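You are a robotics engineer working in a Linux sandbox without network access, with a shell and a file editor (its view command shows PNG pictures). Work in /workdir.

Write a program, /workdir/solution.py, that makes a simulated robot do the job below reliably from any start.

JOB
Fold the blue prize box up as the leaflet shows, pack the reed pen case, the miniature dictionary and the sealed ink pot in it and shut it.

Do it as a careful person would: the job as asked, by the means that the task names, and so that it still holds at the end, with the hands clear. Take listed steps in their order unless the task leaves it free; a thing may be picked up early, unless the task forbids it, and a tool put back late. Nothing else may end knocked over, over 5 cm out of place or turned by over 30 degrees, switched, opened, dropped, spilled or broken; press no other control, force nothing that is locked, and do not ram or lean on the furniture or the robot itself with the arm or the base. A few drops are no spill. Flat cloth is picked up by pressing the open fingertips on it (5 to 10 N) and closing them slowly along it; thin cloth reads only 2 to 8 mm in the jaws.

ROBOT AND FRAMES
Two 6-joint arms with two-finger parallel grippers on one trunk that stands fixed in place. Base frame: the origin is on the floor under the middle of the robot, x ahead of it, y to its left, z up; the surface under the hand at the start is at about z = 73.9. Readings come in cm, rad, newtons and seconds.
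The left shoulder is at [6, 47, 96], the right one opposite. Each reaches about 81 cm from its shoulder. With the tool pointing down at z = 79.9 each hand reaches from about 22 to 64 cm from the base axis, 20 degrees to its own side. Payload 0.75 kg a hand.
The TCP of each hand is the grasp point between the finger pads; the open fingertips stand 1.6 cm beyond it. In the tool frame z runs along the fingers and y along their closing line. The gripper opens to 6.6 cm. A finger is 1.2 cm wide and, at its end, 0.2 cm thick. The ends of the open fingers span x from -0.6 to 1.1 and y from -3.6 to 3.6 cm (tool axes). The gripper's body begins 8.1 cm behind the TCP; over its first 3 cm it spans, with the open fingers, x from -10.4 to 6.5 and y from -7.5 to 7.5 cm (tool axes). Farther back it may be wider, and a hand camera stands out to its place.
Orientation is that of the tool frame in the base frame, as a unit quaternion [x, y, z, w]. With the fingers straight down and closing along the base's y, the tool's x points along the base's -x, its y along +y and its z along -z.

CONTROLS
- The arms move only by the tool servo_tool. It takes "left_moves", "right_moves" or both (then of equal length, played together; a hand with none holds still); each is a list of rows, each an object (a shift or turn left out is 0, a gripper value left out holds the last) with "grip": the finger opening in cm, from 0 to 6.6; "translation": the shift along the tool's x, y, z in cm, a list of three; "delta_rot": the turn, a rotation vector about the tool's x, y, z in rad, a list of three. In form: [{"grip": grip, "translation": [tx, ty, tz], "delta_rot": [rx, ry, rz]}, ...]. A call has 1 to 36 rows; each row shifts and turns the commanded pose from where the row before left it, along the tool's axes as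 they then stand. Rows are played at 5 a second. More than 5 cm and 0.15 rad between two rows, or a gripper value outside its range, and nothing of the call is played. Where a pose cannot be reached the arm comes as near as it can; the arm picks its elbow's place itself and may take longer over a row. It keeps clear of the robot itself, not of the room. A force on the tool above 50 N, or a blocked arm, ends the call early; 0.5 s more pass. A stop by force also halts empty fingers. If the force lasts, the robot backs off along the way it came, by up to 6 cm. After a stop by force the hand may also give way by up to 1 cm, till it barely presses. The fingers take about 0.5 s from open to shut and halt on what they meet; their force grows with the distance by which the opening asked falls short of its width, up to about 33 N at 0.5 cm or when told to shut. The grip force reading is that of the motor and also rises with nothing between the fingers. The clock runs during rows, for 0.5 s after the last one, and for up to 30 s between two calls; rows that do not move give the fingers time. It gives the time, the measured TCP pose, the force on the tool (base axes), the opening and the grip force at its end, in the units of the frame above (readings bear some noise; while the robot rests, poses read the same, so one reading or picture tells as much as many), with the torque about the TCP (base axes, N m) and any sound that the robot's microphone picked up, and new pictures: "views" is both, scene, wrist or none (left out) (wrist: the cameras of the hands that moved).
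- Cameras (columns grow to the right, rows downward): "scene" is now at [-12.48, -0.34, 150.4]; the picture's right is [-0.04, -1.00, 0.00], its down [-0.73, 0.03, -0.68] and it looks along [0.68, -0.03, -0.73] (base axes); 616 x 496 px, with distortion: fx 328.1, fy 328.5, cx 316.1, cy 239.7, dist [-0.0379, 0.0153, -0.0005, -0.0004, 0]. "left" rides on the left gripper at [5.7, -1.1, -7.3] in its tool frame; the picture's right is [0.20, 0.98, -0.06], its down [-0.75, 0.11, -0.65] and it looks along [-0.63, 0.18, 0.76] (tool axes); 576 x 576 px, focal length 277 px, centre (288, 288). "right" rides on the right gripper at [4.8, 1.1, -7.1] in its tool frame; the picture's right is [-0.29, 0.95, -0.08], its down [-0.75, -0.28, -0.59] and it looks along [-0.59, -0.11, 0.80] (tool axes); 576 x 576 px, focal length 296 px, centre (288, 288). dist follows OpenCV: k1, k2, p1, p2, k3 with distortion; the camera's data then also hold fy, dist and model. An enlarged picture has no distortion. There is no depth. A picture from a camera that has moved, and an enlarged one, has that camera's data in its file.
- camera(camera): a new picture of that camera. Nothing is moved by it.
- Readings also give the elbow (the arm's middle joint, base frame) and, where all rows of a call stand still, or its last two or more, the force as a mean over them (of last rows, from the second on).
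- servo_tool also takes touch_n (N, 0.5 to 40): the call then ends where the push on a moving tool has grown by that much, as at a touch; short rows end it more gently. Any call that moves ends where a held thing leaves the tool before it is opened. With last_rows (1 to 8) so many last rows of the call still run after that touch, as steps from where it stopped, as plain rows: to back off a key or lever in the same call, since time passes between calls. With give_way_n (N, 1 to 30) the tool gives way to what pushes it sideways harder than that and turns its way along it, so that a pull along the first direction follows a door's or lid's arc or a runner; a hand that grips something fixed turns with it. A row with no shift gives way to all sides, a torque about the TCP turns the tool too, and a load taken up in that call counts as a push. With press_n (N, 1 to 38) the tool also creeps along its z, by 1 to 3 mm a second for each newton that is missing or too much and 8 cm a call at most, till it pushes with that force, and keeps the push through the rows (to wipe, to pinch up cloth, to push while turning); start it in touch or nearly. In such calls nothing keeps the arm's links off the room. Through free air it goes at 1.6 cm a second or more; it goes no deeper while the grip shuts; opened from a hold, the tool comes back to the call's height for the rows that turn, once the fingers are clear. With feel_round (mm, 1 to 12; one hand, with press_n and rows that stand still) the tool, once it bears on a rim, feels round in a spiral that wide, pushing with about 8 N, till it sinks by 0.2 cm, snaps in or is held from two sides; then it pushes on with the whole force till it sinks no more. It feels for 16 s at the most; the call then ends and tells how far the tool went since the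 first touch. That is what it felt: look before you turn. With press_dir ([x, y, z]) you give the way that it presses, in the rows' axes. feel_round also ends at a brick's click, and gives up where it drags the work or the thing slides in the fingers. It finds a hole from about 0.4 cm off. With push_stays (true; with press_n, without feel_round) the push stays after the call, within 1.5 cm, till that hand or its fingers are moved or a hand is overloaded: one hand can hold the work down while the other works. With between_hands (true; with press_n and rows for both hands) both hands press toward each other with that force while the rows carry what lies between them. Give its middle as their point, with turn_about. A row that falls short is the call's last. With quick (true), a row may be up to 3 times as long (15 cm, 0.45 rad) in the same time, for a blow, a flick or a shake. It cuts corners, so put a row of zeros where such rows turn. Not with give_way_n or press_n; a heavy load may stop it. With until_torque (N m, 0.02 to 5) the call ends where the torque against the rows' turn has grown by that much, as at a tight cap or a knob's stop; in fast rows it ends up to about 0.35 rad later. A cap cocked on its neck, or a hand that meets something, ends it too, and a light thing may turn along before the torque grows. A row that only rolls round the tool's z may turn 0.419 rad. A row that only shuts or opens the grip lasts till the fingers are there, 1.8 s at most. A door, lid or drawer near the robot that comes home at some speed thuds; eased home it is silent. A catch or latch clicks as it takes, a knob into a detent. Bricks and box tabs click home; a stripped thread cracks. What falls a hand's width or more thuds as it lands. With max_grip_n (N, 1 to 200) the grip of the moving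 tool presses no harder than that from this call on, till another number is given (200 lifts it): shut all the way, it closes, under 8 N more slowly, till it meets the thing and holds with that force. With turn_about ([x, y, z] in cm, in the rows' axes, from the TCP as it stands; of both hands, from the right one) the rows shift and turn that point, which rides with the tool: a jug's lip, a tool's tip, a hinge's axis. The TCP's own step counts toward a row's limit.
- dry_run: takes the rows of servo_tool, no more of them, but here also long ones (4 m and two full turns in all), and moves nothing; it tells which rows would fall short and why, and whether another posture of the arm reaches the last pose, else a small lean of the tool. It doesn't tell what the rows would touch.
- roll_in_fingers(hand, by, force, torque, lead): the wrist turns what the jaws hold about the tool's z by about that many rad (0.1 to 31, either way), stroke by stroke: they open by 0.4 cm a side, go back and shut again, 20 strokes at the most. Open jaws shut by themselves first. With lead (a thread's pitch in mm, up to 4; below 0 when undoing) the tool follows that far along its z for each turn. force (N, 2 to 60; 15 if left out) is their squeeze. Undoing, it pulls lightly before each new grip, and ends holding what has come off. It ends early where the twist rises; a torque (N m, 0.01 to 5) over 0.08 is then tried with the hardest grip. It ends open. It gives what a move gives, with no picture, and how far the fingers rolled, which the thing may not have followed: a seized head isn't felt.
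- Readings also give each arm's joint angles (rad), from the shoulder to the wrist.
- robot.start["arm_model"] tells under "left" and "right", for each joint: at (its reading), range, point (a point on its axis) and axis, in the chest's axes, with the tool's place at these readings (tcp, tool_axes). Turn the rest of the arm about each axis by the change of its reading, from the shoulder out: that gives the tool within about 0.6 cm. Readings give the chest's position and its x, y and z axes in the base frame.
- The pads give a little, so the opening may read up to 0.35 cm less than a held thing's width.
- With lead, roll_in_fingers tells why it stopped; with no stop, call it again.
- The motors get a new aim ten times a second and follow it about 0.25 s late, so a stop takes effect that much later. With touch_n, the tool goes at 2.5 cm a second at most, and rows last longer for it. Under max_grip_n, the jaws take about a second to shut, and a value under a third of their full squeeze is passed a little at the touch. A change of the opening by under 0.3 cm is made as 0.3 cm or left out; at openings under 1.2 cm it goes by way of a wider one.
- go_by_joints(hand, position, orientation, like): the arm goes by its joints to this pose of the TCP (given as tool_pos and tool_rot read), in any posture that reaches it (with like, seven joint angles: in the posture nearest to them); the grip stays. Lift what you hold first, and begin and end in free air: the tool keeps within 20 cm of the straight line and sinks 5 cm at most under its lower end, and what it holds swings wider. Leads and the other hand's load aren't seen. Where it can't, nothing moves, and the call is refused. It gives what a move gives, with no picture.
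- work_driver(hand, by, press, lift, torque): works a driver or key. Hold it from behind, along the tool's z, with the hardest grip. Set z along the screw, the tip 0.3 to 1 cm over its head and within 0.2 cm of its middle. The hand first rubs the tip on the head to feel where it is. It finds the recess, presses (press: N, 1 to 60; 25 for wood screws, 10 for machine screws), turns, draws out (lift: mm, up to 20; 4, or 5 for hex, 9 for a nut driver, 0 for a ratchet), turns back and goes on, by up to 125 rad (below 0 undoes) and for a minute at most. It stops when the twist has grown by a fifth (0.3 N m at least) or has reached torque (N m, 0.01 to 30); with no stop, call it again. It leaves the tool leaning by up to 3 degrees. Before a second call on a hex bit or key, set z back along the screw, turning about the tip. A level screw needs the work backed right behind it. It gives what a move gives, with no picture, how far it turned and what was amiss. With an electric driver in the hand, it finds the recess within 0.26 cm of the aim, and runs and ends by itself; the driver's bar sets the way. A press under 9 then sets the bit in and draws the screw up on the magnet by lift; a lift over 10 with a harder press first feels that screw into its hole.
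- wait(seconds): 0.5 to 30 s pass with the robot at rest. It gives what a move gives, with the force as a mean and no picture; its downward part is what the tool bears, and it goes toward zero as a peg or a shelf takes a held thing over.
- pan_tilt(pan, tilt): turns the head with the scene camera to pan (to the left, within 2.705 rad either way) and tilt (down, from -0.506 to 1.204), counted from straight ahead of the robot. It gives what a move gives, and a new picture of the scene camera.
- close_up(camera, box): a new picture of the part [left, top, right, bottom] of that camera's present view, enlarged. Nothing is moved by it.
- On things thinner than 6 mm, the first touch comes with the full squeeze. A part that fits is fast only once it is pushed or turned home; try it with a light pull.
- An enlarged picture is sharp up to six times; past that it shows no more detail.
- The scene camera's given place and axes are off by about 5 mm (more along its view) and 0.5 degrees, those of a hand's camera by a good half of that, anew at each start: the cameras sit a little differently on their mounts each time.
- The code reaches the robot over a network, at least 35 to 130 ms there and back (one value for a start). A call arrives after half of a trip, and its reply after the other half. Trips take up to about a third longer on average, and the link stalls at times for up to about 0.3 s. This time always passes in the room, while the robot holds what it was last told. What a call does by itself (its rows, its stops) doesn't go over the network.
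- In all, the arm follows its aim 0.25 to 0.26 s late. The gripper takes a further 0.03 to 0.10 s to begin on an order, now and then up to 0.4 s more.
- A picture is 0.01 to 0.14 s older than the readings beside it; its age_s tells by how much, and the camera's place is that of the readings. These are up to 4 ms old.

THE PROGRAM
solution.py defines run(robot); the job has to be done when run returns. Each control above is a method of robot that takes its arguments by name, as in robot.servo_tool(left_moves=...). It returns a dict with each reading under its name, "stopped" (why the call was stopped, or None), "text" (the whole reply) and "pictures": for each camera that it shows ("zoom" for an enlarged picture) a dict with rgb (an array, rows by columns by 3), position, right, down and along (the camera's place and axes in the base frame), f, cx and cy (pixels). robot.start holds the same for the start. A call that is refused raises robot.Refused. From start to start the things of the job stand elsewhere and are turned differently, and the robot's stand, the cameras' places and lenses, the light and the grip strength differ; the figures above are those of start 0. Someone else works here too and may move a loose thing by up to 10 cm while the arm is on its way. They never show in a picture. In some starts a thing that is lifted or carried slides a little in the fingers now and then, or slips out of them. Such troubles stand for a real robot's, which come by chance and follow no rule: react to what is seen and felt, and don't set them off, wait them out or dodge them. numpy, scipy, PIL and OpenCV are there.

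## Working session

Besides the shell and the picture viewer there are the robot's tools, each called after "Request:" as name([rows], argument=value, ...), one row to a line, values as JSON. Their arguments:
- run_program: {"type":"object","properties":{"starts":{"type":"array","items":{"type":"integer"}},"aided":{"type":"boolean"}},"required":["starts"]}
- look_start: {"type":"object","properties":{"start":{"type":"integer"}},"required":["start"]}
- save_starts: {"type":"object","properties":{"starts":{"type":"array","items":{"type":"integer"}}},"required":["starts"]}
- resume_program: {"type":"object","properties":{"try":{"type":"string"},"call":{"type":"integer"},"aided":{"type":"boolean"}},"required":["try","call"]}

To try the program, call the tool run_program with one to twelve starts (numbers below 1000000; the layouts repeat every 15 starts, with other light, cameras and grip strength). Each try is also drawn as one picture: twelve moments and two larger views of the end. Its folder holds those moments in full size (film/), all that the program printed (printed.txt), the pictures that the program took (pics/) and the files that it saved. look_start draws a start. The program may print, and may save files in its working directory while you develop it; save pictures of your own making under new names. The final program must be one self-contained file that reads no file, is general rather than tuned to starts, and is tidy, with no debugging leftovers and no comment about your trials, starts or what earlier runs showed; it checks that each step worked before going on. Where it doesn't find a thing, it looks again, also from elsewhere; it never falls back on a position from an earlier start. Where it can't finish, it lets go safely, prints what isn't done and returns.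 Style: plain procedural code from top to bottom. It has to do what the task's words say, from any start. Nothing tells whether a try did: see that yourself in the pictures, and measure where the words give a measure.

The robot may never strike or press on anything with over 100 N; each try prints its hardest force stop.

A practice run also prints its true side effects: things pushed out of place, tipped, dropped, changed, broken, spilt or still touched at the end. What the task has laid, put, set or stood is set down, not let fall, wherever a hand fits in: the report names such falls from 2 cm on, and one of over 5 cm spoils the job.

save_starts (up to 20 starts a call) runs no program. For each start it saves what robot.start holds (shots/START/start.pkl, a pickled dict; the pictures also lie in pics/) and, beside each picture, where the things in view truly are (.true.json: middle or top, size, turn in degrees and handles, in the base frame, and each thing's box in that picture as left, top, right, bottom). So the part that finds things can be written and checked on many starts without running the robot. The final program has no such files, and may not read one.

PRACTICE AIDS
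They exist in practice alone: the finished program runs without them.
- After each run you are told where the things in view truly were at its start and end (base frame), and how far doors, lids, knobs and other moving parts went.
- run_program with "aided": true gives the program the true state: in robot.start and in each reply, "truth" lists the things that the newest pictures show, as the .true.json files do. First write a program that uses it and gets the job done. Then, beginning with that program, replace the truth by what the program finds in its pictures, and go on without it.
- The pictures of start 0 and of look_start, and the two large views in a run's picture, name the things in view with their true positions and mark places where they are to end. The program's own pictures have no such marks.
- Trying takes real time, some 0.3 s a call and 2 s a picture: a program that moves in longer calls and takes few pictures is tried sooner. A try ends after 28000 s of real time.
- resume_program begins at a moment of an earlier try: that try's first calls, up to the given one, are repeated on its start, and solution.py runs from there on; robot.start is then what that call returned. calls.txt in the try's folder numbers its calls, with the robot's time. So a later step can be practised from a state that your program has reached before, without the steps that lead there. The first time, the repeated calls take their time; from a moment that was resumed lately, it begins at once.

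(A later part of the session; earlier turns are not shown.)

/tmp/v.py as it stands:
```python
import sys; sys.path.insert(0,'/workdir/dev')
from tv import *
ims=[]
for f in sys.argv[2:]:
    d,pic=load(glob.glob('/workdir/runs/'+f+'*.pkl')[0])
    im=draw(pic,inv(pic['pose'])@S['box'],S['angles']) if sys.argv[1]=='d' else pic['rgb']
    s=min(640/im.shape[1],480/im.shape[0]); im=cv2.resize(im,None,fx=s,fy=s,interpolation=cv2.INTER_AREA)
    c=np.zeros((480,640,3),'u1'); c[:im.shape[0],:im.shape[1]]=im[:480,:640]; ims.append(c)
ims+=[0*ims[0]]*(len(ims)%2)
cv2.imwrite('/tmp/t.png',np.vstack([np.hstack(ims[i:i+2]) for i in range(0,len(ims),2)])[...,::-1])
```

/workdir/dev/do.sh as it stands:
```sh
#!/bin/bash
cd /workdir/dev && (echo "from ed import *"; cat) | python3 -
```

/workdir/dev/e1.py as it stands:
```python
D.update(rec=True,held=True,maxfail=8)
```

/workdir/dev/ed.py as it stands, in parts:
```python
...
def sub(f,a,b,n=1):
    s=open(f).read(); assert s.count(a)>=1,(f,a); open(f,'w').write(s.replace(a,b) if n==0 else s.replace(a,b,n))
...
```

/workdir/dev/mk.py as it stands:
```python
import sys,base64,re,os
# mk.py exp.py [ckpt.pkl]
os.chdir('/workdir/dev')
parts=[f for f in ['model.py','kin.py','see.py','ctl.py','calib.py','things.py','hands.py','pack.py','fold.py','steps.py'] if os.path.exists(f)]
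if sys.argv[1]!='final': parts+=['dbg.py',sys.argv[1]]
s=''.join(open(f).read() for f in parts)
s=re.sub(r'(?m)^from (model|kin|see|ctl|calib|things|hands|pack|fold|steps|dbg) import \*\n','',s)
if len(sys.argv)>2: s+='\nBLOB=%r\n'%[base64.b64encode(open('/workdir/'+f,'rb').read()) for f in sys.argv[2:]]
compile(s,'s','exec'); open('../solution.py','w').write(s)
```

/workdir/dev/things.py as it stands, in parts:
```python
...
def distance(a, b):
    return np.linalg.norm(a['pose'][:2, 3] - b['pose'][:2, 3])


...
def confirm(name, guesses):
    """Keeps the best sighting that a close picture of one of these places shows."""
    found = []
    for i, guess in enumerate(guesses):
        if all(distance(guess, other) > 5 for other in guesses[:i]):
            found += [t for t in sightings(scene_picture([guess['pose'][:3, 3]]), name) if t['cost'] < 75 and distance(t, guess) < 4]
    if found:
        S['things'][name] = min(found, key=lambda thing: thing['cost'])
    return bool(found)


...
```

View /tmp/t.png

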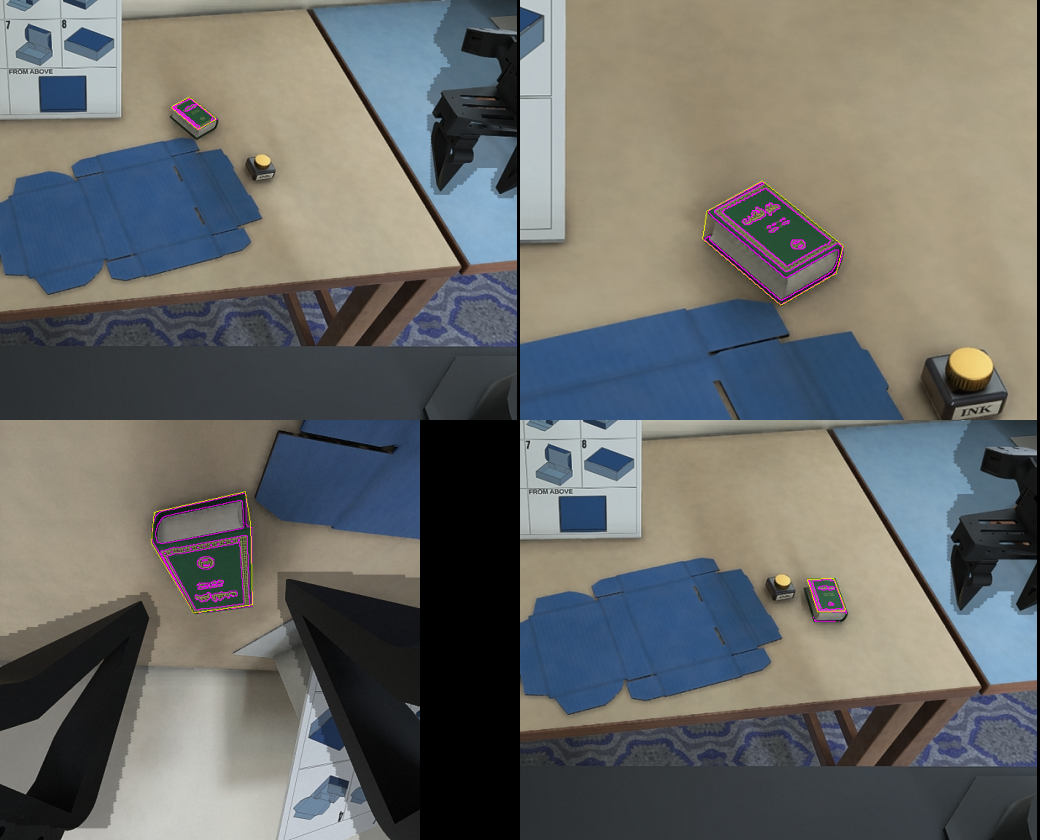

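```bash
cd /workdir; grep -E "see #(3[4-9]|4[0-9]|7[0-9]|9[0-9]) " runs/058_start23/log.txt | cut -c1-150; grep -c on_back dev/fold.py; grep -n "hold('right', -6.1" dev/fold.py
```

```text
   see #34 scene case [6] [47.2 34.4] [12.6 42.2 -0.2] [13.5  2.7  2.1] err [0.1 0.1] 1
   see #34 scene case [] 
   see #35 scene case [1] [47.1 34.4] [12.5 42.2 -0.2] [13.7  2.7  2.1] err [0.1 0. ] 0
   see #35 scene dictionary [61] [ 70.1 -19.6] [ 19.4 -16.1  -0.1] [7.9 5.4 0.7] err [ 4.  -1.5] 89
   see #35 scene dictionary [83] [ 68.5 -18.7] [ 18.2 -14.7  -0.2] [7.3 4.5 0.4] err [ 2.5 -0.6] 0
   see #36 scene dictionary [9] [ 66.2 -18.2] [ 16.1 -13.6  -0.2] [7.7 4.9 2.5] err [ 0.2 -0. ] 0
   see #36 scene pot [] 
   see #36 scene pot [86] [ 53.7 -28.3] [  1.3 -19.8  -0.2] [3.4 3.2 1.9] err [-0.2  0.1] -1
   see #37 scene pot [29] [ 53.6 -28.3] [  1.1 -19.8  -0.1] [3.7 3.6 2.1] err [-0.3  0.2] 1
   see #42 scene dictionary [63] [ 70.1 -19.6] [ 19.4 -16.   -0.1] [7.9 5.4 0.6] err [ 4.1 -1.5] 89
   see #42 scene dictionary [91] [ 68.5 -18.7] [ 18.1 -14.8  -0.2] [7.2 4.6 0.4] err [ 2.5 -0.6] 0
   see #42 left dictionary [] 
   see #42 right dictionary [84] [ 67.3 -17.5] [ 17.3 -13.2  -0.2] [5.  4.5 2.5] err [1.3 0.7] 0
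   see #43 scene dictionary [6] [ 66.2 -18.2] [ 16.1 -13.6  -0.2] [7.7 4.9 2.5] err [ 0.2 -0. ] 0
   see #48 scene dictionary [61] [ 70.  -19.6] [ 19.3 -16.   -0.1] [7.9 5.4 0.8] err [ 4.  -1.5] 89
   see #48 scene dictionary [76] [ 68.5 -18.8] [ 18.1 -14.8  -0.2] [7.5 4.6 0.4] err [ 2.5 -0.6] -1
   see #48 left dictionary [662] [ 65.  -16.8] [ 15.3 -11.9  -0.1] [7.9 5.6 2.6] err [-1.   1.3] -82
   see #48 right dictionary [76] [ 68.9 -17.8] [ 18.8 -13.9  -0.2] [6.  3.5 1.2] err [2.8 0.4] 1
   see #49 scene dictionary [9] [ 66.2 -18.2] [ 16.1 -13.6  -0.2] [7.7 4.9 2.5] err [ 0.2 -0. ] 0
   see #70 scene pot [29] [ 53.6 -28.3] [  1.1 -19.7  -0.1] [3.8 3.6 2.1] err [-0.3  0.2] 1
   see #72 scene dictionary [462] [ 67.9 -16.2] [ 18.3 -12.2  -0.2] [7.9 2.  2.6] err [1.9 1.9] -90
   see #72 scene dictionary [81] [ 68.5 -18.7] [ 18.2 -14.7  -0.2] [7.3 4.5 0.4] err [ 2.5 -0.6] 0
   see #73 scene dictionary [8] [ 66.2 -18.2] [ 16.1 -13.6  -0.2] [7.7 4.9 2.5] err [ 0.2 -0. ] 0
   see #74 scene case [1] [47.1 34.4] [12.5 42.2 -0.2] [13.7  2.7  2.1] err [0.1 0. ] 0
   see #75 scene dictionary [6] [ 66.2 -18.2] [ 16.1 -13.6  -0.2] [7.7 4.9 2.5] err [ 0.2 -0. ] 0
   see #95 scene dictionary [] 
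   see #97 scene dictionary [] 
   see #97 scene dictionary [89] [ 52.9 -36.6] [ -1.9 -27.5  -0.2] [7.2 4.7 0.5] err [ 2.  -1.1] 0
   see #98 scene dictionary [10] [ 51.  -35.6] [ -3.4 -26.   -0.2] [7.8 5.  2.4] err [ 0.2 -0.1] -0
   see #99 scene pot [42] [ 53.6 -28.3] [  1.1 -19.8  -0.1] [3.7 3.6 2. ] err [-0.3  0.2] 2
8
226:    hold('right', -6.1, aim(90, 0, 180), 4.32)
```

```bash
cd /workdir && dev/do.sh <<'E'
sub('things.py',"distance(guess, other) > 5","distance(guess, other) > 3")
sub('things.py',"distance(t, guess) < 4]","distance(t, guess) < 6]")
E
python3 dev/mk.py e0.py && python3 dev/fake.py 6 | tail -2; grep -B1 CHECK /tmp/fake/log.txt | grep -v "^--" | tail -22 | cut -c1-100 | tr '\n' ' '; python3 dev/mk.py e1.py; cp /tmp/v.py dev/v.py
```

```text
Could not roll front. Not done: fold front, fold lid, pack things, shut box
time 758.5999999999996 calls 232
== 10 start_fold far #35 t74 real 0    CHECK 51 {'right low': -0.7} == 11 fold_wall near #53 t106 real 0    CHECK 58 {'hands': -0.2} 
```

Request:
run_program(starts=[35,36,37,39,40,41,42,43,31,44], aided=true)

```text
start 35: the program ran to its end; ended at 354 s after 213 calls; force stops 0; side effects: none; picture: runs/065_start35/film.png
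truly, at the start (base frame, cm): blue prize box middle [46.7, -11.1, 74.7], turned 5.0 degrees; reed pen case middle [50.6, 27.3, 75.7], turned -39.0 degrees; blue prize box inside top [46.7, -10.9, 74.9], turned 5.0 degrees; miniature dictionary middle [51.7, -36.5, 75.8], turned -123.0 degrees; sealed ink pot middle [39.5, -40.1, 76.2], turned -124.0 degrees; blue prize box left lid wing middle [35.3, 5.4, 74.7], turned to 0.0 degrees (shut 90.0, open 0.0); blue prize box left back ear middle [35.1, -3.3, 74.7], turned to 0.0 degrees (shut 90.0, open 0.0); blue prize box lid middle [45.1, 6.0, 74.7], turned to -0.0 degrees (shut 90.0, open 0.0); blue prize box back wall middle [45.9, -2.3, 74.7], turned to -0.0 degrees (shut 90.0, open 0.0); blue prize box left side middle [35.9, -12.1, 74.7], turned to 0.0 degrees (shut 90.0, open 0.0); blue prize box lid flap middle [44.4, 13.8, 74.7], turned to 0.0 degrees (shut 90.0, open 0.0); blue prize box inner wall middle [47.9, -24.8, 74.7], turned to 0.0 degrees (shut 90.0, open 0.0); blue prize box left front ear middle [36.7, -21.1, 74.7], turned to -0.0 degrees (shut 90.0, open 0.0); blue prize box wall top middle [47.7, -22.3, 74.7], turned to -0.0 degrees (shut 90.0, open 0.0); blue prize box front wall middle [47.5, -19.9, 74.7], turned to -0.0 degrees (shut 90.0, open 0.0); blue prize box right lid wing middle [54.8, 7.1, 74.7], turned to 0.0 degrees (shut 90.0, open 0.0)
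truly, at the end (base frame, cm): blue prize box middle [37.8, -8.3, 74.7], turned -5.0 degrees; reed pen case middle [50.6, 27.3, 75.7], turned -39.0 degrees; blue prize box inside top [37.8, -8.2, 74.9], turned -5.0 degrees; miniature dictionary middle [51.7, -36.5, 75.8], turned -123.0 degrees; sealed ink pot middle [39.5, -40.1, 76.2], turned -124.0 degrees; blue prize box inner wall middle [36.6, -22.1, 74.7], turned to -0.0 degrees (shut 90.0, open 0.0); blue prize box wall top middle [36.8, -19.6, 74.7], turned to -0.0 degrees (shut 90.0, open 0.0); blue prize box left front ear middle [26.3, -16.4, 75.4], turned to 0.0 degrees (shut 90.0, open 0.0); blue prize box front wall middle [37.0, -17.1, 74.7], turned to 0.1 degrees (shut 90.0, open 0.0); blue prize box lid flap middle [39.9, 16.6, 74.7], turned to 0.0 degrees (shut 90.0, open 0.0); blue prize box right front ear middle [47.7, -18.3, 74.7], turned to 0.0 degrees (shut 90.0, open 0.0); blue prize box left lid wing middle [29.5, 9.8, 74.7], turned to 0.1 degrees (shut 90.0, open 0.0); blue prize box left side middle [27.1, -7.4, 75.4], turned to 18.7 degrees (shut 90.0, open 0.0); blue prize box lid middle [39.2, 8.7, 74.7], turned to -0.0 degrees (shut 90.0, open 0.0)
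truly, parts that move: blue prize box left lid wing turns from 90 (shut) to 0 (open) degrees: 0 at the start, 0 to 0.1 on the way, 0.1 at the end; blue prize box left back ear turns from 90 (shut) to 0 (open) degrees: 0 at the start, 0 to 0 on the way, 0 at the end; blue prize box lid turns from 90 (shut) to 0 (open) degrees: -0 at the start, -0 to -0 on the way, -0 at the end; blue prize box back wall turns from 90 (shut) to 0 (open) degrees: -0 at the start, -0 to -0 on the way, 0 at the end; blue prize box left side turns from 90 (shut) to 0 (open) degrees: 0 at the start, 0 to 44.9 on the way, 18.7 at the end; blue prize box lid flap turns from 90 (shut) to 0 (open) degrees: 0 at the start, 0 to 0 on the way, 0 at the end; blue prize box inner wall turns from 90 (shut) to 0 (open) degrees: 0 at the start, 0 to 0 on the way, -0 at the end; blue prize box left front ear turns from 90 (shut) to 0 (open) degrees: -0 at the start, -0 to -0 on the way, 0 at the end
failed slide_box  49
failed start_fold far 131
failed start_fold far 146
failed start_fold far 165
failed start_fold far 184
failed start_fold far 212
Could not start fold far. Not done: fold sides, fold front, fold lid, pack things, shut box

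start 36: the program ran to its end; ended at 986 s after 526 calls; force stops 0; side effects: none; picture: runs/065_start36/film.png
truly, at the start (base frame, cm): blue prize box middle [40.3, -6.4, 74.6], turned 4.0 degrees; reed pen case middle [40.1, 31.8, 75.5], turned 10.0 degrees; blue prize box inside top [40.3, -6.2, 74.7], turned 4.0 degrees; miniature dictionary middle [50.1, -36.1, 75.8], turned -127.0 degrees; sealed ink pot middle [54.5, -25.7, 76.2], turned -128.0 degrees; blue prize box inner wall middle [41.3, -20.1, 74.6], turned to 0.0 degrees (shut 90.0, open 0.0); blue prize box wall top middle [41.1, -17.7, 74.6], turned to -0.0 degrees (shut 90.0, open 0.0); blue prize box front wall middle [40.9, -15.2, 74.6], turned to -0.0 degrees (shut 90.0, open 0.0); blue prize box left lid wing middle [29.4, 10.3, 74.6], turned to 0.0 degrees (shut 90.0, open 0.0); blue prize box left front ear middle [30.2, -16.2, 74.6], turned to -0.0 degrees (shut 90.0, open 0.0); blue prize box left back ear middle [29.0, 1.6, 74.6], turned to 0.0 degrees (shut 90.0, open 0.0); blue prize box lid middle [39.2, 10.7, 74.6], turned to -0.0 degrees (shut 90.0, open 0.0); blue prize box back wall middle [39.7, 2.4, 74.6], turned to -0.0 degrees (shut 90.0, open 0.0); blue prize box right front ear middle [51.7, -14.7, 74.6], turned to -0.0 degrees (shut 90.0, open 0.0); blue prize box lid flap middle [38.6, 18.5, 74.6], turned to 0.0 degrees (shut 90.0, open 0.0); blue prize box left side middle [29.6, -7.1, 74.6], turned to 0.0 degrees (shut 90.0, open 0.0)
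truly, at the end (base frame, cm): blue prize box middle [38.3, -7.8, 74.6], turned 0.0 degrees; reed pen case middle [38.5, -3.0, 75.8], turned 0.0 degrees; blue prize box wall top middle [38.4, -14.2, 78.9], turned to 82.5 degrees (shut 90.0, open 0.0); blue prize box left front ear middle [32.4, -14.2, 76.8], turned to 89.5 degrees (shut 90.0, open 0.0); blue prize box front wall middle [38.4, -14.5, 76.7], turned to 89.4 degrees (shut 90.0, open 0.0); blue prize box inner wall middle [38.4, -13.8, 76.9], turned to 96.4 degrees (shut 90.0, open 0.0); blue prize box lid flap middle [38.4, -13.3, 77.1], turned to 86.3 degrees (shut 90.0, open 0.0); wooden spindle middle [43.5, -75.5, 83.5], turned -85.0 degrees; blue prize box left side middle [29.6, -7.9, 76.7], turned to 89.2 degrees (shut 90.0, open 0.0); blue prize box left lid wing middle [30.2, -7.4, 77.2], turned to 92.3 degrees (shut 90.0, open 0.0); blue prize box lid middle [38.3, -7.1, 78.8], turned to 93.1 degrees (shut 90.0, open 0.0); wooden spindle middle [43.9, -80.0, 83.5], turned -85.0 degrees
truly, parts that move: blue prize box inner wall turns from 90 (shut) to 0 (open) degrees: 0 at the start, 0 to 122.6 on the way, 96.4 at the end; blue prize box wall top turns from 90 (shut) to 0 (open) degrees: -0 at the start, -0 to 89.6 on the way, 82.5 at the end; blue prize box front wall turns from 90 (shut) to 0 (open) degrees: -0 at the start, -0.1 to 91 on the way, 89.4 at the end; blue prize box left lid wing turns from 90 (shut) to 0 (open) degrees: 0 at the start, 0 to 155.7 on the way, 92.3 at the end; blue prize box left front ear turns from 90 (shut) to 0 (open) degrees: -0 at the start, -27.9 to 144 on the way, 89.5 at the end; blue prize box left back ear turns from 90 (shut) to 0 (open) degrees: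 0 at the start, -27.9 to 147.3 on the way, 89.4 at the end; blue prize box lid turns from 90 (shut) to 0 (open) degrees: -0 at the start, -0.1 to 93.1 on the way, 93.1 at the end; blue prize box back wall turns from 90 (shut) to 0 (open) degrees: -0 at the start, -0.5 to 90.6 on the way, 87.8 at the end
pack miniature dictionary: the box is not to be made out
The box is folded, packed and shut.

start 37: the program ran to its end; ended at 1029 s after 545 calls; force stops 0; side effects: none; picture: runs/065_start37/film.png
truly, at the start (base frame, cm): blue prize box middle [44.2, -18.8, 75.0], turned 4.0 degrees; reed pen case middle [47.4, 19.0, 75.9], turned 10.0 degrees; blue prize box inside top [44.2, -18.6, 75.1], turned 4.0 degrees; miniature dictionary middle [53.6, -39.7, 76.2], turned -66.0 degrees; sealed ink pot middle [45.1, -41.8, 76.5], turned -88.0 degrees; blue prize box left lid wing middle [33.3, -2.0, 75.0], turned to 0.0 degrees (shut 90.0, open 0.0); blue prize box inner wall middle [45.1, -32.5, 75.0], turned to 0.0 degrees (shut 90.0, open 0.0); blue prize box left front ear middle [34.0, -28.5, 75.0], turned to -0.0 degrees (shut 90.0, open 0.0); blue prize box wall top middle [45.0, -30.0, 75.0], turned to -0.0 degrees (shut 90.0, open 0.0); blue prize box left back ear middle [32.9, -10.7, 75.0], turned to 0.0 degrees (shut 90.0, open 0.0); blue prize box front wall middle [44.8, -27.6, 75.0], turned to -0.0 degrees (shut 90.0, open 0.0); blue prize box lid middle [43.1, -1.7, 75.0], turned to -0.0 degrees (shut 90.0, open 0.0); blue prize box lid flap middle [42.6, 6.2, 75.0], turned to 0.0 degrees (shut 90.0, open 0.0); blue prize box back wall middle [43.6, -9.9, 75.0], turned to -0.0 degrees (shut 90.0, open 0.0); blue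 prize box left side middle [33.4, -19.5, 75.0], turned to 0.0 degrees (shut 90.0, open 0.0); blue prize box right front ear middle [55.6, -27.1, 75.0], turned to -0.0 degrees (shut 90.0, open 0.0)
truly, at the end (base frame, cm): blue prize box middle [39.4, -6.6, 75.0], turned 1.0 degrees; reed pen case middle [39.8, -2.2, 76.2], turned 1.0 degrees; blue prize box inside top [39.4, -6.4, 75.1], turned 1.0 degrees; blue prize box wall top middle [39.5, -12.9, 79.3], turned to 87.2 degrees (shut 90.0, open 0.0); blue prize box left front ear middle [33.5, -13.0, 77.2], turned to 89.5 degrees (shut 90.0, open 0.0); blue prize box front wall middle [39.5, -13.3, 77.2], turned to 89.3 degrees (shut 90.0, open 0.0); blue prize box inner wall middle [39.4, -12.6, 77.2], turned to 91.8 degrees (shut 90.0, open 0.0); blue prize box lid flap middle [39.4, -12.1, 77.2], turned to 85.0 degrees (shut 90.0, open 0.0); wooden spindle middle [26.9, -81.2, 83.4], turned -91.0 degrees; blue prize box left side middle [30.7, -6.7, 77.2], turned to 89.7 degrees (shut 90.0, open 0.0); blue prize box left lid wing middle [31.3, -6.2, 77.5], turned to 96.1 degrees (shut 90.0, open 0.0); blue prize box lid middle [39.3, -5.9, 79.1], turned to 94.5 degrees (shut 90.0, open 0.0)
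truly, parts that move: blue prize box left lid wing turns from 90 (shut) to 0 (open) degrees: 0 at the start, 0 to 163.7 on the way, 96.1 at the end; blue prize box inner wall turns from 90 (shut) to 0 (open) degrees: 0 at the start, 0 to 107.3 on the way, 91.8 at the end; blue prize box left front ear turns from 90 (shut) to 0 (open) degrees: -0 at the start, -24.3 to 146 on the way, 89.5 at the end; blue prize box wall top turns from 90 (shut) to 0 (open) degrees: -0 at the start, -0 to 97.7 on the way, 87.2 at the end; blue prize box left back ear turns from 90 (shut) to 0 (open) degrees: 0 at the start, -24.3 to 144.8 on the way, 91 at the end; blue prize box front wall turns from 90 (shut) to 0 (open) degrees: -0 at the start, -0.1 to 91.1 on the way, 89.3 at the end; blue prize box lid turns from 90 (shut) to 0 (open) degrees: -0 at the start, -0.1 to 94.6 on the way, 94.5 at the end; blue prize box lid flap turns from 90 (shut) to 0 (open) degrees: 0 at the start, 0 to 125.5 on the way, 85 at the end
failed fold_wall near_wing 372
The box is folded, packed and shut.

start 39: the program ran to its end; ended at 24 s after 21 calls; force stops 0; side effects: none; picture: runs/065_start39/film.png
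truly, at the start (base frame, cm): blue prize box middle [49.0, -7.7, 74.9], turned 4.0 degrees; reed pen case middle [56.9, 27.8, 75.9], turned -32.0 degrees; blue prize box inside top [48.9, -7.5, 75.1], turned 4.0 degrees; miniature dictionary middle [56.7, -33.8, 76.1], turned -91.0 degrees; sealed ink pot middle [30.9, -35.5, 76.4], turned -85.0 degrees; blue prize box left lid wing middle [37.9, 8.9, 74.9], turned to 0.0 degrees (shut 90.0, open 0.0); blue prize box left back ear middle [37.5, 0.3, 74.9], turned to 0.0 degrees (shut 90.0, open 0.0); blue prize box lid middle [47.7, 9.4, 74.9], turned to -0.0 degrees (shut 90.0, open 0.0); blue prize box back wall middle [48.3, 1.1, 74.9], turned to -0.0 degrees (shut 90.0, open 0.0); blue prize box left side middle [38.2, -8.5, 74.9], turned to 0.0 degrees (shut 90.0, open 0.0); blue prize box lid flap middle [47.1, 17.2, 74.9], turned to 0.0 degrees (shut 90.0, open 0.0); blue prize box right lid wing middle [57.4, 10.4, 74.9], turned to 0.0 degrees (shut 90.0, open 0.0); blue prize box inner wall middle [50.0, -21.4, 74.9], turned to 0.0 degrees (shut 90.0, open 0.0); blue prize box left front ear middle [38.9, -17.5, 74.9], turned to -0.0 degrees (shut 90.0, open 0.0); blue prize box wall top middle [49.8, -19.0, 74.9], turned to -0.0 degrees (shut 90.0, open 0.0); blue prize box right back ear middle [59.1, 1.9, 74.9], turned to 0.0 degrees (shut 90.0, open 0.0)
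truly, at the end (base frame, cm): blue prize box middle [49.0, -7.7, 74.9], turned 4.0 degrees; reed pen case middle [56.9, 27.8, 75.9], turned -32.0 degrees; blue prize box inside top [48.9, -7.5, 75.1], turned 4.0 degrees; miniature dictionary middle [56.7, -33.8, 76.1], turned -91.0 degrees; sealed ink pot middle [30.9, -35.5, 76.4], turned -85.0 degrees; blue prize box left front ear middle [38.9, -17.5, 74.9], turned to -0.0 degrees (shut 90.0, open 0.0); blue prize box inner wall middle [50.0, -21.4, 74.9], turned to 0.0 degrees (shut 90.0, open 0.0); blue prize box lid flap middle [47.1, 17.2, 74.9], turned to 0.0 degrees (shut 90.0, open 0.0); blue prize box wall top middle [49.8, -19.0, 74.9], turned to -0.0 degrees (shut 90.0, open 0.0); blue prize box front wall middle [49.6, -16.5, 74.9], turned to -0.0 degrees (shut 90.0, open 0.0); blue prize box left lid wing middle [37.9, 8.9, 74.9], turned to 0.0 degrees (shut 90.0, open 0.0); blue prize box left side middle [38.2, -8.5, 74.9], turned to 0.0 degrees (shut 90.0, open 0.0)
truly, parts that move: blue prize box left lid wing turns from 90 (shut) to 0 (open) degrees: 0 at the start, 0 to 0 on the way, 0 at the end; blue prize box left back ear turns from 90 (shut) to 0 (open) degrees: 0 at the start, 0 to 0 on the way, 0 at the end; blue prize box lid turns from 90 (shut) to 0 (open) degrees: -0 at the start, -0 to -0 on the way, -0 at the end; blue prize box back wall turns from 90 (shut) to 0 (open) degrees: -0 at the start, -0 to -0 on the way, -0 at the end; blue prize box left side turns from 90 (shut) to 0 (open) degrees: 0 at the start, 0 to 0 on the way, 0 at the end; blue prize box lid flap turns from 90 (shut) to 0 (open) degrees: 0 at the start, 0 to 0 on the way, 0 at the end; blue prize box right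 lid wing turns from 90 (shut) to 0 (open) degrees: 0 at the start, 0 to 0 on the way, 0 at the end; blue prize box inner wall turns from 90 (shut) to 0 (open) degrees: 0 at the start, 0 to 0 on the way, 0 at the end
find blank: 6.61 is not a number from 0 to 6.6
find blank: a pose is out of reach
find blank: the box is not to be made out
find blank: the box is not to be made out
find blank: the box is not to be made out
Could not find blank. Not done: set up, fold sides, fold front, fold lid, pack things, shut box

start 40: the program ran to its end; ended at 127 s after 94 calls; force stops 0; side effects: none; picture: runs/065_start40/film.png
truly, at the start (base frame, cm): blue prize box middle [42.3, -16.5, 74.7], turned -9.0 degrees; reed pen case middle [52.0, 20.1, 75.7], turned -10.0 degrees; blue prize box inside top [42.3, -16.4, 74.9], turned -9.0 degrees; miniature dictionary middle [60.5, -35.7, 75.9], turned -59.0 degrees; sealed ink pot middle [34.9, -35.3, 76.2], turned -122.0 degrees; blue prize box left lid wing middle [35.3, 2.2, 74.7], turned to 0.0 degrees (shut 90.0, open 0.0); blue prize box left back ear middle [33.0, -6.2, 74.7], turned to 0.0 degrees (shut 90.0, open 0.0); blue prize box lid middle [44.9, 0.4, 74.7], turned to -0.0 degrees (shut 90.0, open 0.0); blue prize box lid flap middle [46.2, 8.2, 74.7], turned to 0.0 degrees (shut 90.0, open 0.0); blue prize box back wall middle [43.7, -7.8, 74.7], turned to -0.0 degrees (shut 90.0, open 0.0); blue prize box left side middle [31.6, -14.9, 74.7], turned to 0.0 degrees (shut 90.0, open 0.0); blue prize box inner wall middle [40.2, -30.1, 74.7], turned to 0.0 degrees (shut 90.0, open 0.0); blue prize box right lid wing middle [54.7, -0.8, 74.7], turned to 0.0 degrees (shut 90.0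, open 0.0); blue prize box wall top middle [40.6, -27.7, 74.7], turned to -0.0 degrees (shut 90.0, open 0.0); blue prize box right back ear middle [54.3, -9.5, 74.7], turned to 0.0 degrees (shut 90.0, open 0.0); blue prize box front wall middle [40.9, -25.2, 74.7], turned to -0.0 degrees (shut 90.0, open 0.0)
truly, at the end (base frame, cm): blue prize box middle [42.3, -16.5, 74.7], turned -9.0 degrees; reed pen case middle [51.9, 30.8, 75.7], turned 0.0 degrees; blue prize box inside top [42.3, -16.4, 74.9], turned -9.0 degrees; miniature dictionary middle [60.5, -35.7, 75.9], turned -59.0 degrees; sealed ink pot middle [34.9, -35.3, 76.2], turned -122.0 degrees; blue prize box inner wall middle [40.2, -30.1, 74.7], turned to 0.0 degrees (shut 90.0, open 0.0); blue prize box wall top middle [40.6, -27.7, 74.7], turned to -0.0 degrees (shut 90.0, open 0.0); blue prize box left front ear middle [30.2, -23.8, 74.7], turned to -0.0 degrees (shut 90.0, open 0.0); blue prize box front wall middle [40.9, -25.2, 74.7], turned to -0.0 degrees (shut 90.0, open 0.0); blue prize box right front ear middle [51.6, -27.1, 74.7], turned to -0.0 degrees (shut 90.0, open 0.0); blue prize box left side middle [31.6, -14.9, 74.7], turned to 0.0 degrees (shut 90.0, open 0.0); blue prize box right side middle [53.0, -18.2, 74.7], turned to 0.0 degrees (shut 90.0, open 0.0); blue prize box left back ear middle [33.0, -6.2, 74.7], turned to 0.0 degrees (shut 90.0, open 0.0)
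truly, parts that move: blue prize box left lid wing turns from 90 (shut) to 0 (open) degrees: 0 at the start, 0 to 0 on the way, 0 at the end; blue prize box left back ear turns from 90 (shut) to 0 (open) degrees: 0 at the start, 0 to 0 on the way, 0 at the end; blue prize box lid turns from 90 (shut) to 0 (open) degrees: -0 at the start, -0 to -0 on the way, -0 at the end; blue prize box lid flap turns from 90 (shut) to 0 (open) degrees: 0 at the start, 0 to 0 on the way, 0 at the end; blue prize box back wall turns from 90 (shut) to 0 (open) degrees: -0 at the start, -0 to -0 on the way, -0 at the end; blue prize box left side turns from 90 (shut) to 0 (open) degrees: 0 at the start, 0 to 0 on the way, 0 at the end; blue prize box inner wall turns from 90 (shut) to 0 (open) degrees: 0 at the start, 0 to 0 on the way, 0 at the end; blue prize box right lid wing turns from 90 (shut) to 0 (open) degrees: 0 at the start, 0 to 0 on the way, 0 at the end
make room sealed ink pot: it is no longer there
make room sealed ink pot: it is no longer there
make room sealed ink pot: it is no longer there
make room sealed ink pot: it is no longer there
make room sealed ink pot: it is no longer there
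Could not make room sealed ink pot. Not done: set up, fold sides, fold front, fold lid, pack things, shut box

start 41: the program ran to its end; ended at 962 s after 515 calls; force stops 0; side effects: none; picture: runs/065_start41/film.png
truly, at the start (base frame, cm): blue prize box middle [39.3, -10.8, 73.3], turned -1.0 degrees; reed pen case middle [55.5, 33.7, 74.2], turned -16.0 degrees; blue prize box inside top [39.3, -10.7, 73.4], turned -1.0 degrees; miniature dictionary middle [52.6, -32.3, 74.4], turned -119.0 degrees; sealed ink pot middle [35.8, -39.3, 74.7], turned -78.0 degrees; blue prize box lid middle [39.6, 6.3, 73.3], turned to -0.0 degrees (shut 90.0, open 0.0); blue prize box back wall middle [39.5, -2.0, 73.3], turned to -0.0 degrees (shut 90.0, open 0.0); blue prize box left lid wing middle [29.8, 6.7, 73.3], turned to 0.0 degrees (shut 90.0, open 0.0); blue prize box left back ear middle [28.7, -1.9, 73.3], turned to 0.0 degrees (shut 90.0, open 0.0); blue prize box lid flap middle [39.8, 14.1, 73.3], turned to 0.0 degrees (shut 90.0, open 0.0); blue prize box right lid wing middle [49.4, 6.4, 73.3], turned to 0.0 degrees (shut 90.0, open 0.0); blue prize box right back ear middle [50.3, -2.3, 73.3], turned to 0.0 degrees (shut 90.0, open 0.0); blue prize box left side middle [28.5, -10.6, 73.3], turned to 0.0 degrees (shut 90.0, open 0.0); blue prize box inner wall middle [39.0, -24.6, 73.3], turned to 0.0 degrees (shut 90.0, open 0.0); blue prize box wall top middle [39.1, -22.1, 73.3], turned to -0.0 degrees (shut 90.0, open 0.0); blue prize box front wall middle [39.1, -19.7, 73.3], turned to -0.0 degrees (shut 90.0, open 0.0)
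truly, at the end (base frame, cm): blue prize box middle [38.8, -7.0, 73.3], turned -1.0 degrees; reed pen case middle [38.9, -2.8, 74.5], turned -1.0 degrees; blue prize box inside top [38.8, -6.8, 73.4], turned -1.0 degrees; blue prize box wall top middle [38.7, -13.3, 77.6], turned to 89.7 degrees (shut 90.0, open 0.0); blue prize box left front ear middle [32.8, -13.2, 75.4], turned to 89.5 degrees (shut 90.0, open 0.0); blue prize box front wall middle [38.7, -13.7, 75.4], turned to 89.3 degrees (shut 90.0, open 0.0); blue prize box inner wall middle [38.7, -12.9, 75.5], turned to 89.4 degrees (shut 90.0, open 0.0); blue prize box lid flap middle [38.7, -12.5, 75.3], turned to 84.4 degrees (shut 90.0, open 0.0); wooden spindle middle [38.5, -79.5, 81.2], turned -125.0 degrees; blue prize box left side middle [30.2, -6.9, 75.4], turned to 89.7 degrees (shut 90.0, open 0.0); blue prize box left lid wing middle [30.6, -6.4, 75.7], turned to 87.5 degrees (shut 90.0, open 0.0); blue prize box lid middle [38.8, -6.3, 77.3], turned to 95.1 degrees (shut 90.0, open 0.0)
truly, parts that move: blue prize box lid turns from 90 (shut) to 0 (open) degrees: -0 at the start, -0.2 to 95.1 on the way, 95.1 at the end; blue prize box back wall turns from 90 (shut) to 0 (open) degrees: -0 at the start, -0.8 to 90.6 on the way, 88.2 at the end; blue prize box left lid wing turns from 90 (shut) to 0 (open) degrees: 0 at the start, -0.3 to 148.2 on the way, 87.5 at the end; blue prize box left back ear turns from 90 (shut) to 0 (open) degrees: 0 at the start, -28 to 145.5 on the way, 90.6 at the end; blue prize box lid flap turns from 90 (shut) to 0 (open) degrees: 0 at the start, 0 to 111.3 on the way, 84.4 at the end; blue prize box right lid wing turns from 90 (shut) to 0 (open) degrees: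 0 at the start, 0 to 172 on the way, 101.5 at the end; blue prize box right back ear turns from 90 (shut) to 0 (open) degrees: 0 at the start, -14.3 to 147.5 on the way, 89.8 at the end; blue prize box left side turns from 90 (shut) to 0 (open) degrees: 0 at the start, 0 to 146.6 on the way, 89.7 at the end
The box is folded, packed and shut.

start 42: the program ran to its end; ended at 1078 s after 586 calls; force stops 0; side effects: none; picture: runs/065_start42/film.png
truly, at the start (base frame, cm): blue prize box middle [43.8, -19.6, 74.0], turned -2.0 degrees; reed pen case middle [56.4, 27.9, 74.9], turned -46.0 degrees; blue prize box inside top [43.8, -19.5, 74.1], turned -2.0 degrees; miniature dictionary middle [46.6, -39.7, 75.0], turned -80.0 degrees; sealed ink pot middle [36.0, -38.6, 75.4], turned -124.0 degrees; blue prize box left lid wing middle [34.7, -1.8, 74.0], turned to 0.0 degrees (shut 90.0, open 0.0); blue prize box left back ear middle [33.4, -10.4, 74.0], turned to 0.0 degrees (shut 90.0, open 0.0); blue prize box lid middle [44.5, -2.5, 74.0], turned to -0.0 degrees (shut 90.0, open 0.0); blue prize box lid flap middle [44.8, 5.3, 74.0], turned to 0.0 degrees (shut 90.0, open 0.0); blue prize box back wall middle [44.2, -10.8, 74.0], turned to -0.0 degrees (shut 90.0, open 0.0); blue prize box left side middle [33.0, -19.2, 74.0], turned to 0.0 degrees (shut 90.0, open 0.0); blue prize box left front ear middle [32.6, -28.2, 74.0], turned to -0.0 degrees (shut 90.0, open 0.0); blue prize box inner wall middle [43.2, -33.4, 74.0], turned to 0.0 degrees (shut 90.0, open 0.0); blue prize box wall top middle [43.3, -30.9, 74.0], turned to -0.0 degrees (shut 90.0, open 0.0); blue prize box right lid wing middle [54.3, -2.7, 74.0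], turned to 0.0 degrees (shut 90.0, open 0.0); blue prize box front wall middle [43.4, -28.4, 74.0], turned to -0.0 degrees (shut 90.0, open 0.0)
truly, at the end (base frame, cm): blue prize box middle [39.5, -12.7, 74.0], turned 5.0 degrees; reed pen case middle [39.4, -8.4, 75.2], turned 4.0 degrees; blue prize box inside top [39.5, -12.6, 74.1], turned 5.0 degrees; miniature dictionary middle [36.8, -13.3, 75.3], turned -85.0 degrees; sealed ink pot middle [44.5, -13.2, 75.7], turned -175.0 degrees; blue prize box wall top middle [40.1, -19.1, 78.3], turned to 79.3 degrees (shut 90.0, open 0.0); blue prize box front wall middle [40.1, -19.4, 76.1], turned to 89.4 degrees (shut 90.0, open 0.0); blue prize box inner wall middle [40.0, -18.7, 76.3], turned to 99.6 degrees (shut 90.0, open 0.0); blue prize box left side middle [30.8, -13.5, 76.1], turned to 89.3 degrees (shut 90.0, open 0.0); blue prize box left lid wing middle [30.4, -2.5, 83.6], turned to 93.2 degrees (shut 90.0, open 0.0); blue prize box left back ear middle [32.7, -6.8, 76.1], turned to 86.3 degrees (shut 90.0, open 0.0); blue prize box right side middle [48.2, -11.9, 76.1], turned to 88.7 degrees (shut 90.0, open 0.0); blue prize box lid flap middle [38.2, 1.3, 89.6], turned to 60.6 degrees (shut 90.0, open 0.0); wooden spindle middle [20.7, -81.9, 82.3], turned -92.0 degrees
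truly, parts that move: blue prize box left lid wing turns from 90 (shut) to 0 (open) degrees: 0 at the start, 0 to 160.3 on the way, 93.2 at the end; blue prize box left back ear turns from 90 (shut) to 0 (open) degrees: 0 at the start, -14.9 to 146.7 on the way, 86.3 at the end; blue prize box lid turns from 90 (shut) to 0 (open) degrees: -0 at the start, -0.2 to 37.2 on the way, 17.6 at the end; blue prize box lid flap turns from 90 (shut) to 0 (open) degrees: 0 at the start, 0 to 105.2 on the way, 60.6 at the end; blue prize box back wall turns from 90 (shut) to 0 (open) degrees: -0 at the start, -0.4 to 90.6 on the way, 53.4 at the end; blue prize box left side turns from 90 (shut) to 0 (open) degrees: 0 at the start, 0 to 141.5 on the way, 89.3 at the end; blue prize box left front ear turns from 90 (shut) to 0 (open) degrees: -0 at the start, -14.9 to 147.8 on the way, 89.5 at the end; blue prize box inner wall turns from 90 (shut) to 0 (open) degrees: 0 at the start, 0 to 112.4 on the way, 99.6 at the end
make room miniature dictionary: it is no longer there
failed fold_wall flap 414
failed fold_wall flap 423
failed fold_wall flap 433
shut lid: the box is not to be made out
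shut lid: the box is not to be made out
shut lid: the box is not to be made out
shut lid: the box is not to be made out
shut lid: the box is not to be made out
Could not shut lid. Not done: shut box

start 43: the program ran to its end; ended at 1114 s after 585 calls; force stops 1, the hardest at 50 N; side effects: none; picture: runs/065_start43/film.png
truly, at the start (base frame, cm): blue prize box middle [37.5, -15.6, 75.0], turned -1.0 degrees; reed pen case middle [50.6, 20.1, 76.0], turned -26.0 degrees; blue prize box inside top [37.5, -15.4, 75.2], turned -1.0 degrees; miniature dictionary middle [44.6, -38.6, 76.2], turned -111.0 degrees; sealed ink pot middle [32.5, -35.3, 76.7], turned -62.0 degrees; blue prize box lid middle [37.8, 1.6, 75.0], turned to -0.0 degrees (shut 90.0, open 0.0); blue prize box left lid wing middle [28.0, 2.0, 75.0], turned to 0.0 degrees (shut 90.0, open 0.0); blue prize box lid flap middle [37.9, 9.4, 75.0], turned to 0.0 degrees (shut 90.0, open 0.0); blue prize box back wall middle [37.7, -6.7, 75.0], turned to -0.0 degrees (shut 90.0, open 0.0); blue prize box left back ear middle [26.9, -6.6, 75.0], turned to 0.0 degrees (shut 90.0, open 0.0); blue prize box right lid wing middle [47.6, 1.7, 75.0], turned to 0.0 degrees (shut 90.0, open 0.0); blue prize box right back ear middle [48.5, -7.0, 75.0], turned to 0.0 degrees (shut 90.0, open 0.0); blue prize box inner wall middle [37.3, -29.3, 75.0], turned to 0.0 degrees (shut 90.0, open 0.0); blue prize box left side middle [26.7, -15.4, 75.0], turned to 0.0 degrees (shut 90.0, open 0.0); blue prize box wall top middle [37.3, -26.9, 75.0], turned to -0.0 degrees (shut 90.0, open 0.0); blue prize box right front ear middle [48.2, -24.8, 75.0], turned to -0.0 degrees (shut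 90.0, open 0.0)
truly, at the end (base frame, cm): blue prize box middle [39.8, -5.5, 75.0], turned -1.0 degrees; reed pen case middle [40.3, -0.9, 76.3], turned -1.0 degrees; blue prize box wall top middle [39.7, -11.8, 79.4], turned to 82.7 degrees (shut 90.0, open 0.0); blue prize box left front ear middle [33.8, -11.7, 77.2], turned to 89.6 degrees (shut 90.0, open 0.0); blue prize box front wall middle [39.7, -12.1, 77.2], turned to 89.4 degrees (shut 90.0, open 0.0); blue prize box inner wall middle [39.7, -11.4, 77.3], turned to 96.3 degrees (shut 90.0, open 0.0); blue prize box lid flap middle [39.7, -11.0, 77.5], turned to 86.1 degrees (shut 90.0, open 0.0); blue prize box left side middle [31.2, -5.2, 77.2], turned to 90.5 degrees (shut 90.0, open 0.0); blue prize box left lid wing middle [31.8, -4.8, 77.7], turned to 94.6 degrees (shut 90.0, open 0.0); blue prize box lid middle [39.9, -4.7, 79.3], turned to 93.4 degrees (shut 90.0, open 0.0)
truly, parts that move: blue prize box lid turns from 90 (shut) to 0 (open) degrees: -0 at the start, -0.1 to 93.4 on the way, 93.4 at the end; blue prize box left lid wing turns from 90 (shut) to 0 (open) degrees: 0 at the start, 0 to 160.5 on the way, 94.6 at the end; blue prize box lid flap turns from 90 (shut) to 0 (open) degrees: 0 at the start, 0 to 115.1 on the way, 86.1 at the end; blue prize box back wall turns from 90 (shut) to 0 (open) degrees: -0 at the start, -0.6 to 90.6 on the way, 89.3 at the end; blue prize box left back ear turns from 90 (shut) to 0 (open) degrees: 0 at the start, -62.2 to 147 on the way, 89.5 at the end; blue prize box right lid wing turns from 90 (shut) to 0 (open) degrees: 0 at the start, 0 to 162.9 on the way, 91.6 at the end; blue prize box right back ear turns from 90 (shut) to 0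 (open) degrees: 0 at the start, -27.9 to 146.5 on the way, 91.8 at the end; blue prize box inner wall turns from 90 (shut) to 0 (open) degrees: 0 at the start, 0 to 112.7 on the way, 96.3 at the end
make room sealed ink pot: stopped in row 8 (right hand): the held thing left the tool; the commanded pose is now the measured one
failed fold_ear near_be 236
failed fold_ear near_be 245
start fold top: stopped in row 6 (right hand): the force on the tool passed its limit at 50 N (the readings are from after the stop); the commanded pose is now the measured one
The box is folded, packed and shut.

start 31: the program ran to its end; ended at 1018 s after 531 calls; force stops 0; side effects: none; picture: runs/065_start31/film.png
truly, at the start (base frame, cm): blue prize box middle [43.1, -15.3, 74.6], turned -11.0 degrees; reed pen case middle [52.8, 30.1, 75.5], turned -13.0 degrees; blue prize box inside top [43.1, -15.1, 74.7], turned -11.0 degrees; miniature dictionary middle [60.3, -39.3, 75.7], turned -96.0 degrees; sealed ink pot middle [45.2, -38.2, 76.1], turned -104.0 degrees; blue prize box left back ear middle [34.2, -4.6, 74.6], turned to 0.0 degrees (shut 90.0, open 0.0); blue prize box left lid wing middle [36.8, 3.7, 74.6], turned to 0.0 degrees (shut 90.0, open 0.0); blue prize box inner wall middle [40.4, -28.8, 74.6], turned to 0.0 degrees (shut 90.0, open 0.0); blue prize box wall top middle [40.9, -26.4, 74.6], turned to -0.0 degrees (shut 90.0, open 0.0); blue prize box left front ear middle [30.7, -22.1, 74.6], turned to -0.0 degrees (shut 90.0, open 0.0); blue prize box left side middle [32.4, -13.2, 74.6], turned to 0.0 degrees (shut 90.0, open 0.0); blue prize box front wall middle [41.3, -24.0, 74.6], turned to -0.0 degrees (shut 90.0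, open 0.0); blue prize box back wall middle [44.8, -6.6, 74.6], turned to -0.0 degrees (shut 90.0, open 0.0); blue prize box lid middle [46.4, 1.5, 74.6], turned to -0.0 degrees (shut 90.0, open 0.0); blue prize box lid flap middle [47.9, 9.2, 74.6], turned to 0.0 degrees (shut 90.0, open 0.0); blue prize box right front ear middle [51.9, -26.3, 74.6], turned to -0.0 degrees (shut 90.0, open 0.0)
truly, at the end (base frame, cm): blue prize box middle [38.7, -6.1, 74.6], turned 0.0 degrees; reed pen case middle [38.7, -1.7, 75.8], turned -1.0 degrees; blue prize box inside top [38.7, -6.0, 74.7], turned 0.0 degrees; blue prize box wall top middle [38.7, -12.5, 78.9], turned to 87.9 degrees (shut 90.0, open 0.0); blue prize box left front ear middle [32.8, -12.5, 76.7], turned to 89.5 degrees (shut 90.0, open 0.0); blue prize box front wall middle [38.7, -12.8, 76.7], turned to 89.3 degrees (shut 90.0, open 0.0); blue prize box inner wall middle [38.7, -12.1, 76.8], turned to 91.2 degrees (shut 90.0, open 0.0); blue prize box lid flap middle [38.7, -11.6, 76.9], turned to 85.4 degrees (shut 90.0, open 0.0); blue prize box left side middle [30.0, -6.2, 76.7], turned to 89.6 degrees (shut 90.0, open 0.0); blue prize box left lid wing middle [30.5, -5.7, 77.1], turned to 90.6 degrees (shut 90.0, open 0.0); blue prize box lid middle [38.7, -5.4, 78.7], turned to 94.2 degrees (shut 90.0, open 0.0); wooden spindle middle [31.5, -82.0, 82.4], turned -109.0 degrees
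truly, parts that move: blue prize box left back ear turns from 90 (shut) to 0 (open) degrees: 0 at the start, -36.2 to 144.9 on the way, 91.3 at the end; blue prize box left lid wing turns from 90 (shut) to 0 (open) degrees: 0 at the start, 0 to 153.6 on the way, 90.6 at the end; blue prize box inner wall turns from 90 (shut) to 0 (open) degrees: 0 at the start, 0 to 94.7 on the way, 91.2 at the end; blue prize box wall top turns from 90 (shut) to 0 (open) degrees: -0 at the start, -0 to 98 on the way, 87.9 at the end; blue prize box left front ear turns from 90 (shut) to 0 (open) degrees: -0 at the start, -36.3 to 147.5 on the way, 89.5 at the end; blue prize box left side turns from 90 (shut) to 0 (open) degrees: 0 at the start, -7.7 to 148.5 on the way, 89.6 at the end; blue prize box front wall turns from 90 (shut) to 0 (open) degrees: -0 at the start, -0.1 to 90.9 on the way, 89.3 at the end; blue prize box back wall turns from 90 (shut) to 0 (open) degrees: -0 at the start, -0.4 to 90.6 on the way, 89.1 at the end
failed start_fold near 97
The box is folded, packed and shut.

start 44: the program ran to its end; ended at 25 s after 21 calls; force stops 0; side effects: none; picture: runs/065_start44/film.png
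truly, at the start (base frame, cm): blue prize box middle [45.2, 6.4, 73.2], turned 16.0 degrees; reed pen case middle [38.4, 48.3, 74.2], turned -32.0 degrees; blue prize box inside top [45.2, 6.5, 73.4], turned 16.0 degrees; miniature dictionary middle [61.3, -4.9, 74.4], turned -68.0 degrees; sealed ink pot middle [40.0, -21.0, 74.9], turned -70.0 degrees; blue prize box lid middle [40.5, 22.8, 73.2], turned to -0.0 degrees (shut 90.0, open 0.0); blue prize box lid flap middle [38.4, 30.4, 73.2], turned to 0.0 degrees (shut 90.0, open 0.0); blue prize box left front ear middle [37.3, -5.3, 73.2], turned to -0.0 degrees (shut 90.0, open 0.0); blue prize box left lid wing middle [31.0, 20.4, 73.2], turned to 0.0 degrees (shut 90.0, open 0.0); blue prize box right lid wing middle [49.9, 25.8, 73.2], turned to 0.0 degrees (shut 90.0, open 0.0); blue prize box back wall middle [42.8, 14.9, 73.2], turned to -0.0 degrees (shut 90.0, open 0.0); blue prize box left side middle [34.8, 3.4, 73.2], turned to 0.0 degrees (shut 90.0, open 0.0); blue prize box front wall middle [47.6, -2.1, 73.2], turned to -0.0 degrees (shut 90.0, open 0.0); blue prize box wall top middle [48.3, -4.5, 73.2], turned to -0.0 degrees (shut 90.0, open 0.0); blue prize box inner wall middle [49.0, -6.9, 73.2], turned to 0.0 degrees (shut 90.0, open 0.0); blue prize box left back ear middle [32.4, 11.8, 73.2], turned to 0.0 degrees (shut 90.0, open 0.0)
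truly, at the end (base frame, cm): blue prize box middle [45.2, 6.4, 73.2], turned 16.0 degrees; reed pen case middle [38.4, 48.3, 74.2], turned -32.0 degrees; blue prize box inside top [45.2, 6.5, 73.4], turned 16.0 degrees; miniature dictionary middle [61.3, -4.9, 74.4], turned -68.0 degrees; sealed ink pot middle [40.0, -21.0, 74.9], turned -70.0 degrees; wooden spindle middle [41.8, -60.8, 81.9], turned -71.0 degrees; blue prize box lid flap middle [38.4, 30.4, 73.2], turned to 0.0 degrees (shut 90.0, open 0.0); wooden spindle middle [43.2, -64.9, 81.9], turned -71.0 degrees; blue prize box left lid wing middle [31.0, 20.4, 73.2], turned to 0.0 degrees (shut 90.0, open 0.0); blue prize box lid middle [40.5, 22.8, 73.2], turned to -0.0 degrees (shut 90.0, open 0.0); wooden spindle middle [44.6, -69.1, 81.9], turned -71.0 degrees; blue prize box right lid wing middle [49.9, 25.8, 73.2], turned to 0.0 degrees (shut 90.0, open 0.0); drilled block middle [43.9, -67.0, 75.2], turned -71.0 degrees; wooden spindle middle [46.1, -73.3, 81.9], turned -71.0 degrees; blue prize box back wall middle [42.8, 14.9, 73.2], turned to -0.0 degrees (shut 90.0, open 0.0); blue prize box left back ear middle [32.4, 11.8, 73.2], turned to 0.0 degrees (shut 90.0, open 0.0)
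truly, parts that move: blue prize box lid turns from 90 (shut) to 0 (open) degrees: -0 at the start, -0 to -0 on the way, -0 at the end; blue prize box lid flap turns from 90 (shut) to 0 (open) degrees: 0 at the start, 0 to 0 on the way, 0 at the end; blue prize box left front ear turns from 90 (shut) to 0 (open) degrees: -0 at the start, -0 to -0 on the way, -0 at the end; blue prize box left lid wing turns from 90 (shut) to 0 (open) degrees: 0 at the start, 0 to 0 on the way, 0 at the end; blue prize box right lid wing turns from 90 (shut) to 0 (open) degrees: 0 at the start, 0 to 0 on the way, 0 at the end; blue prize box back wall turns from 90 (shut) to 0 (open) degrees: -0 at the start, -0 to -0 on the way, -0 at the end; blue prize box left side turns from 90 (shut) to 0 (open) degrees: 0 at the start, 0 to 0 on the way, 0 at the end; blue prize box front wall turns from 90 (shut) to 0 (open) degrees: -0 at the start, -0 to -0 on the way, -0 at the end
find blank: 6.61 is not a number from 0 to 6.6
find blank: a pose is out of reach
find blank: the box is not to be made out
find blank: the box is not to be made out
find blank: the box is not to be made out
Could not find blank. Not done: set up, fold sides, fold front, fold lid, pack things, shut box
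```

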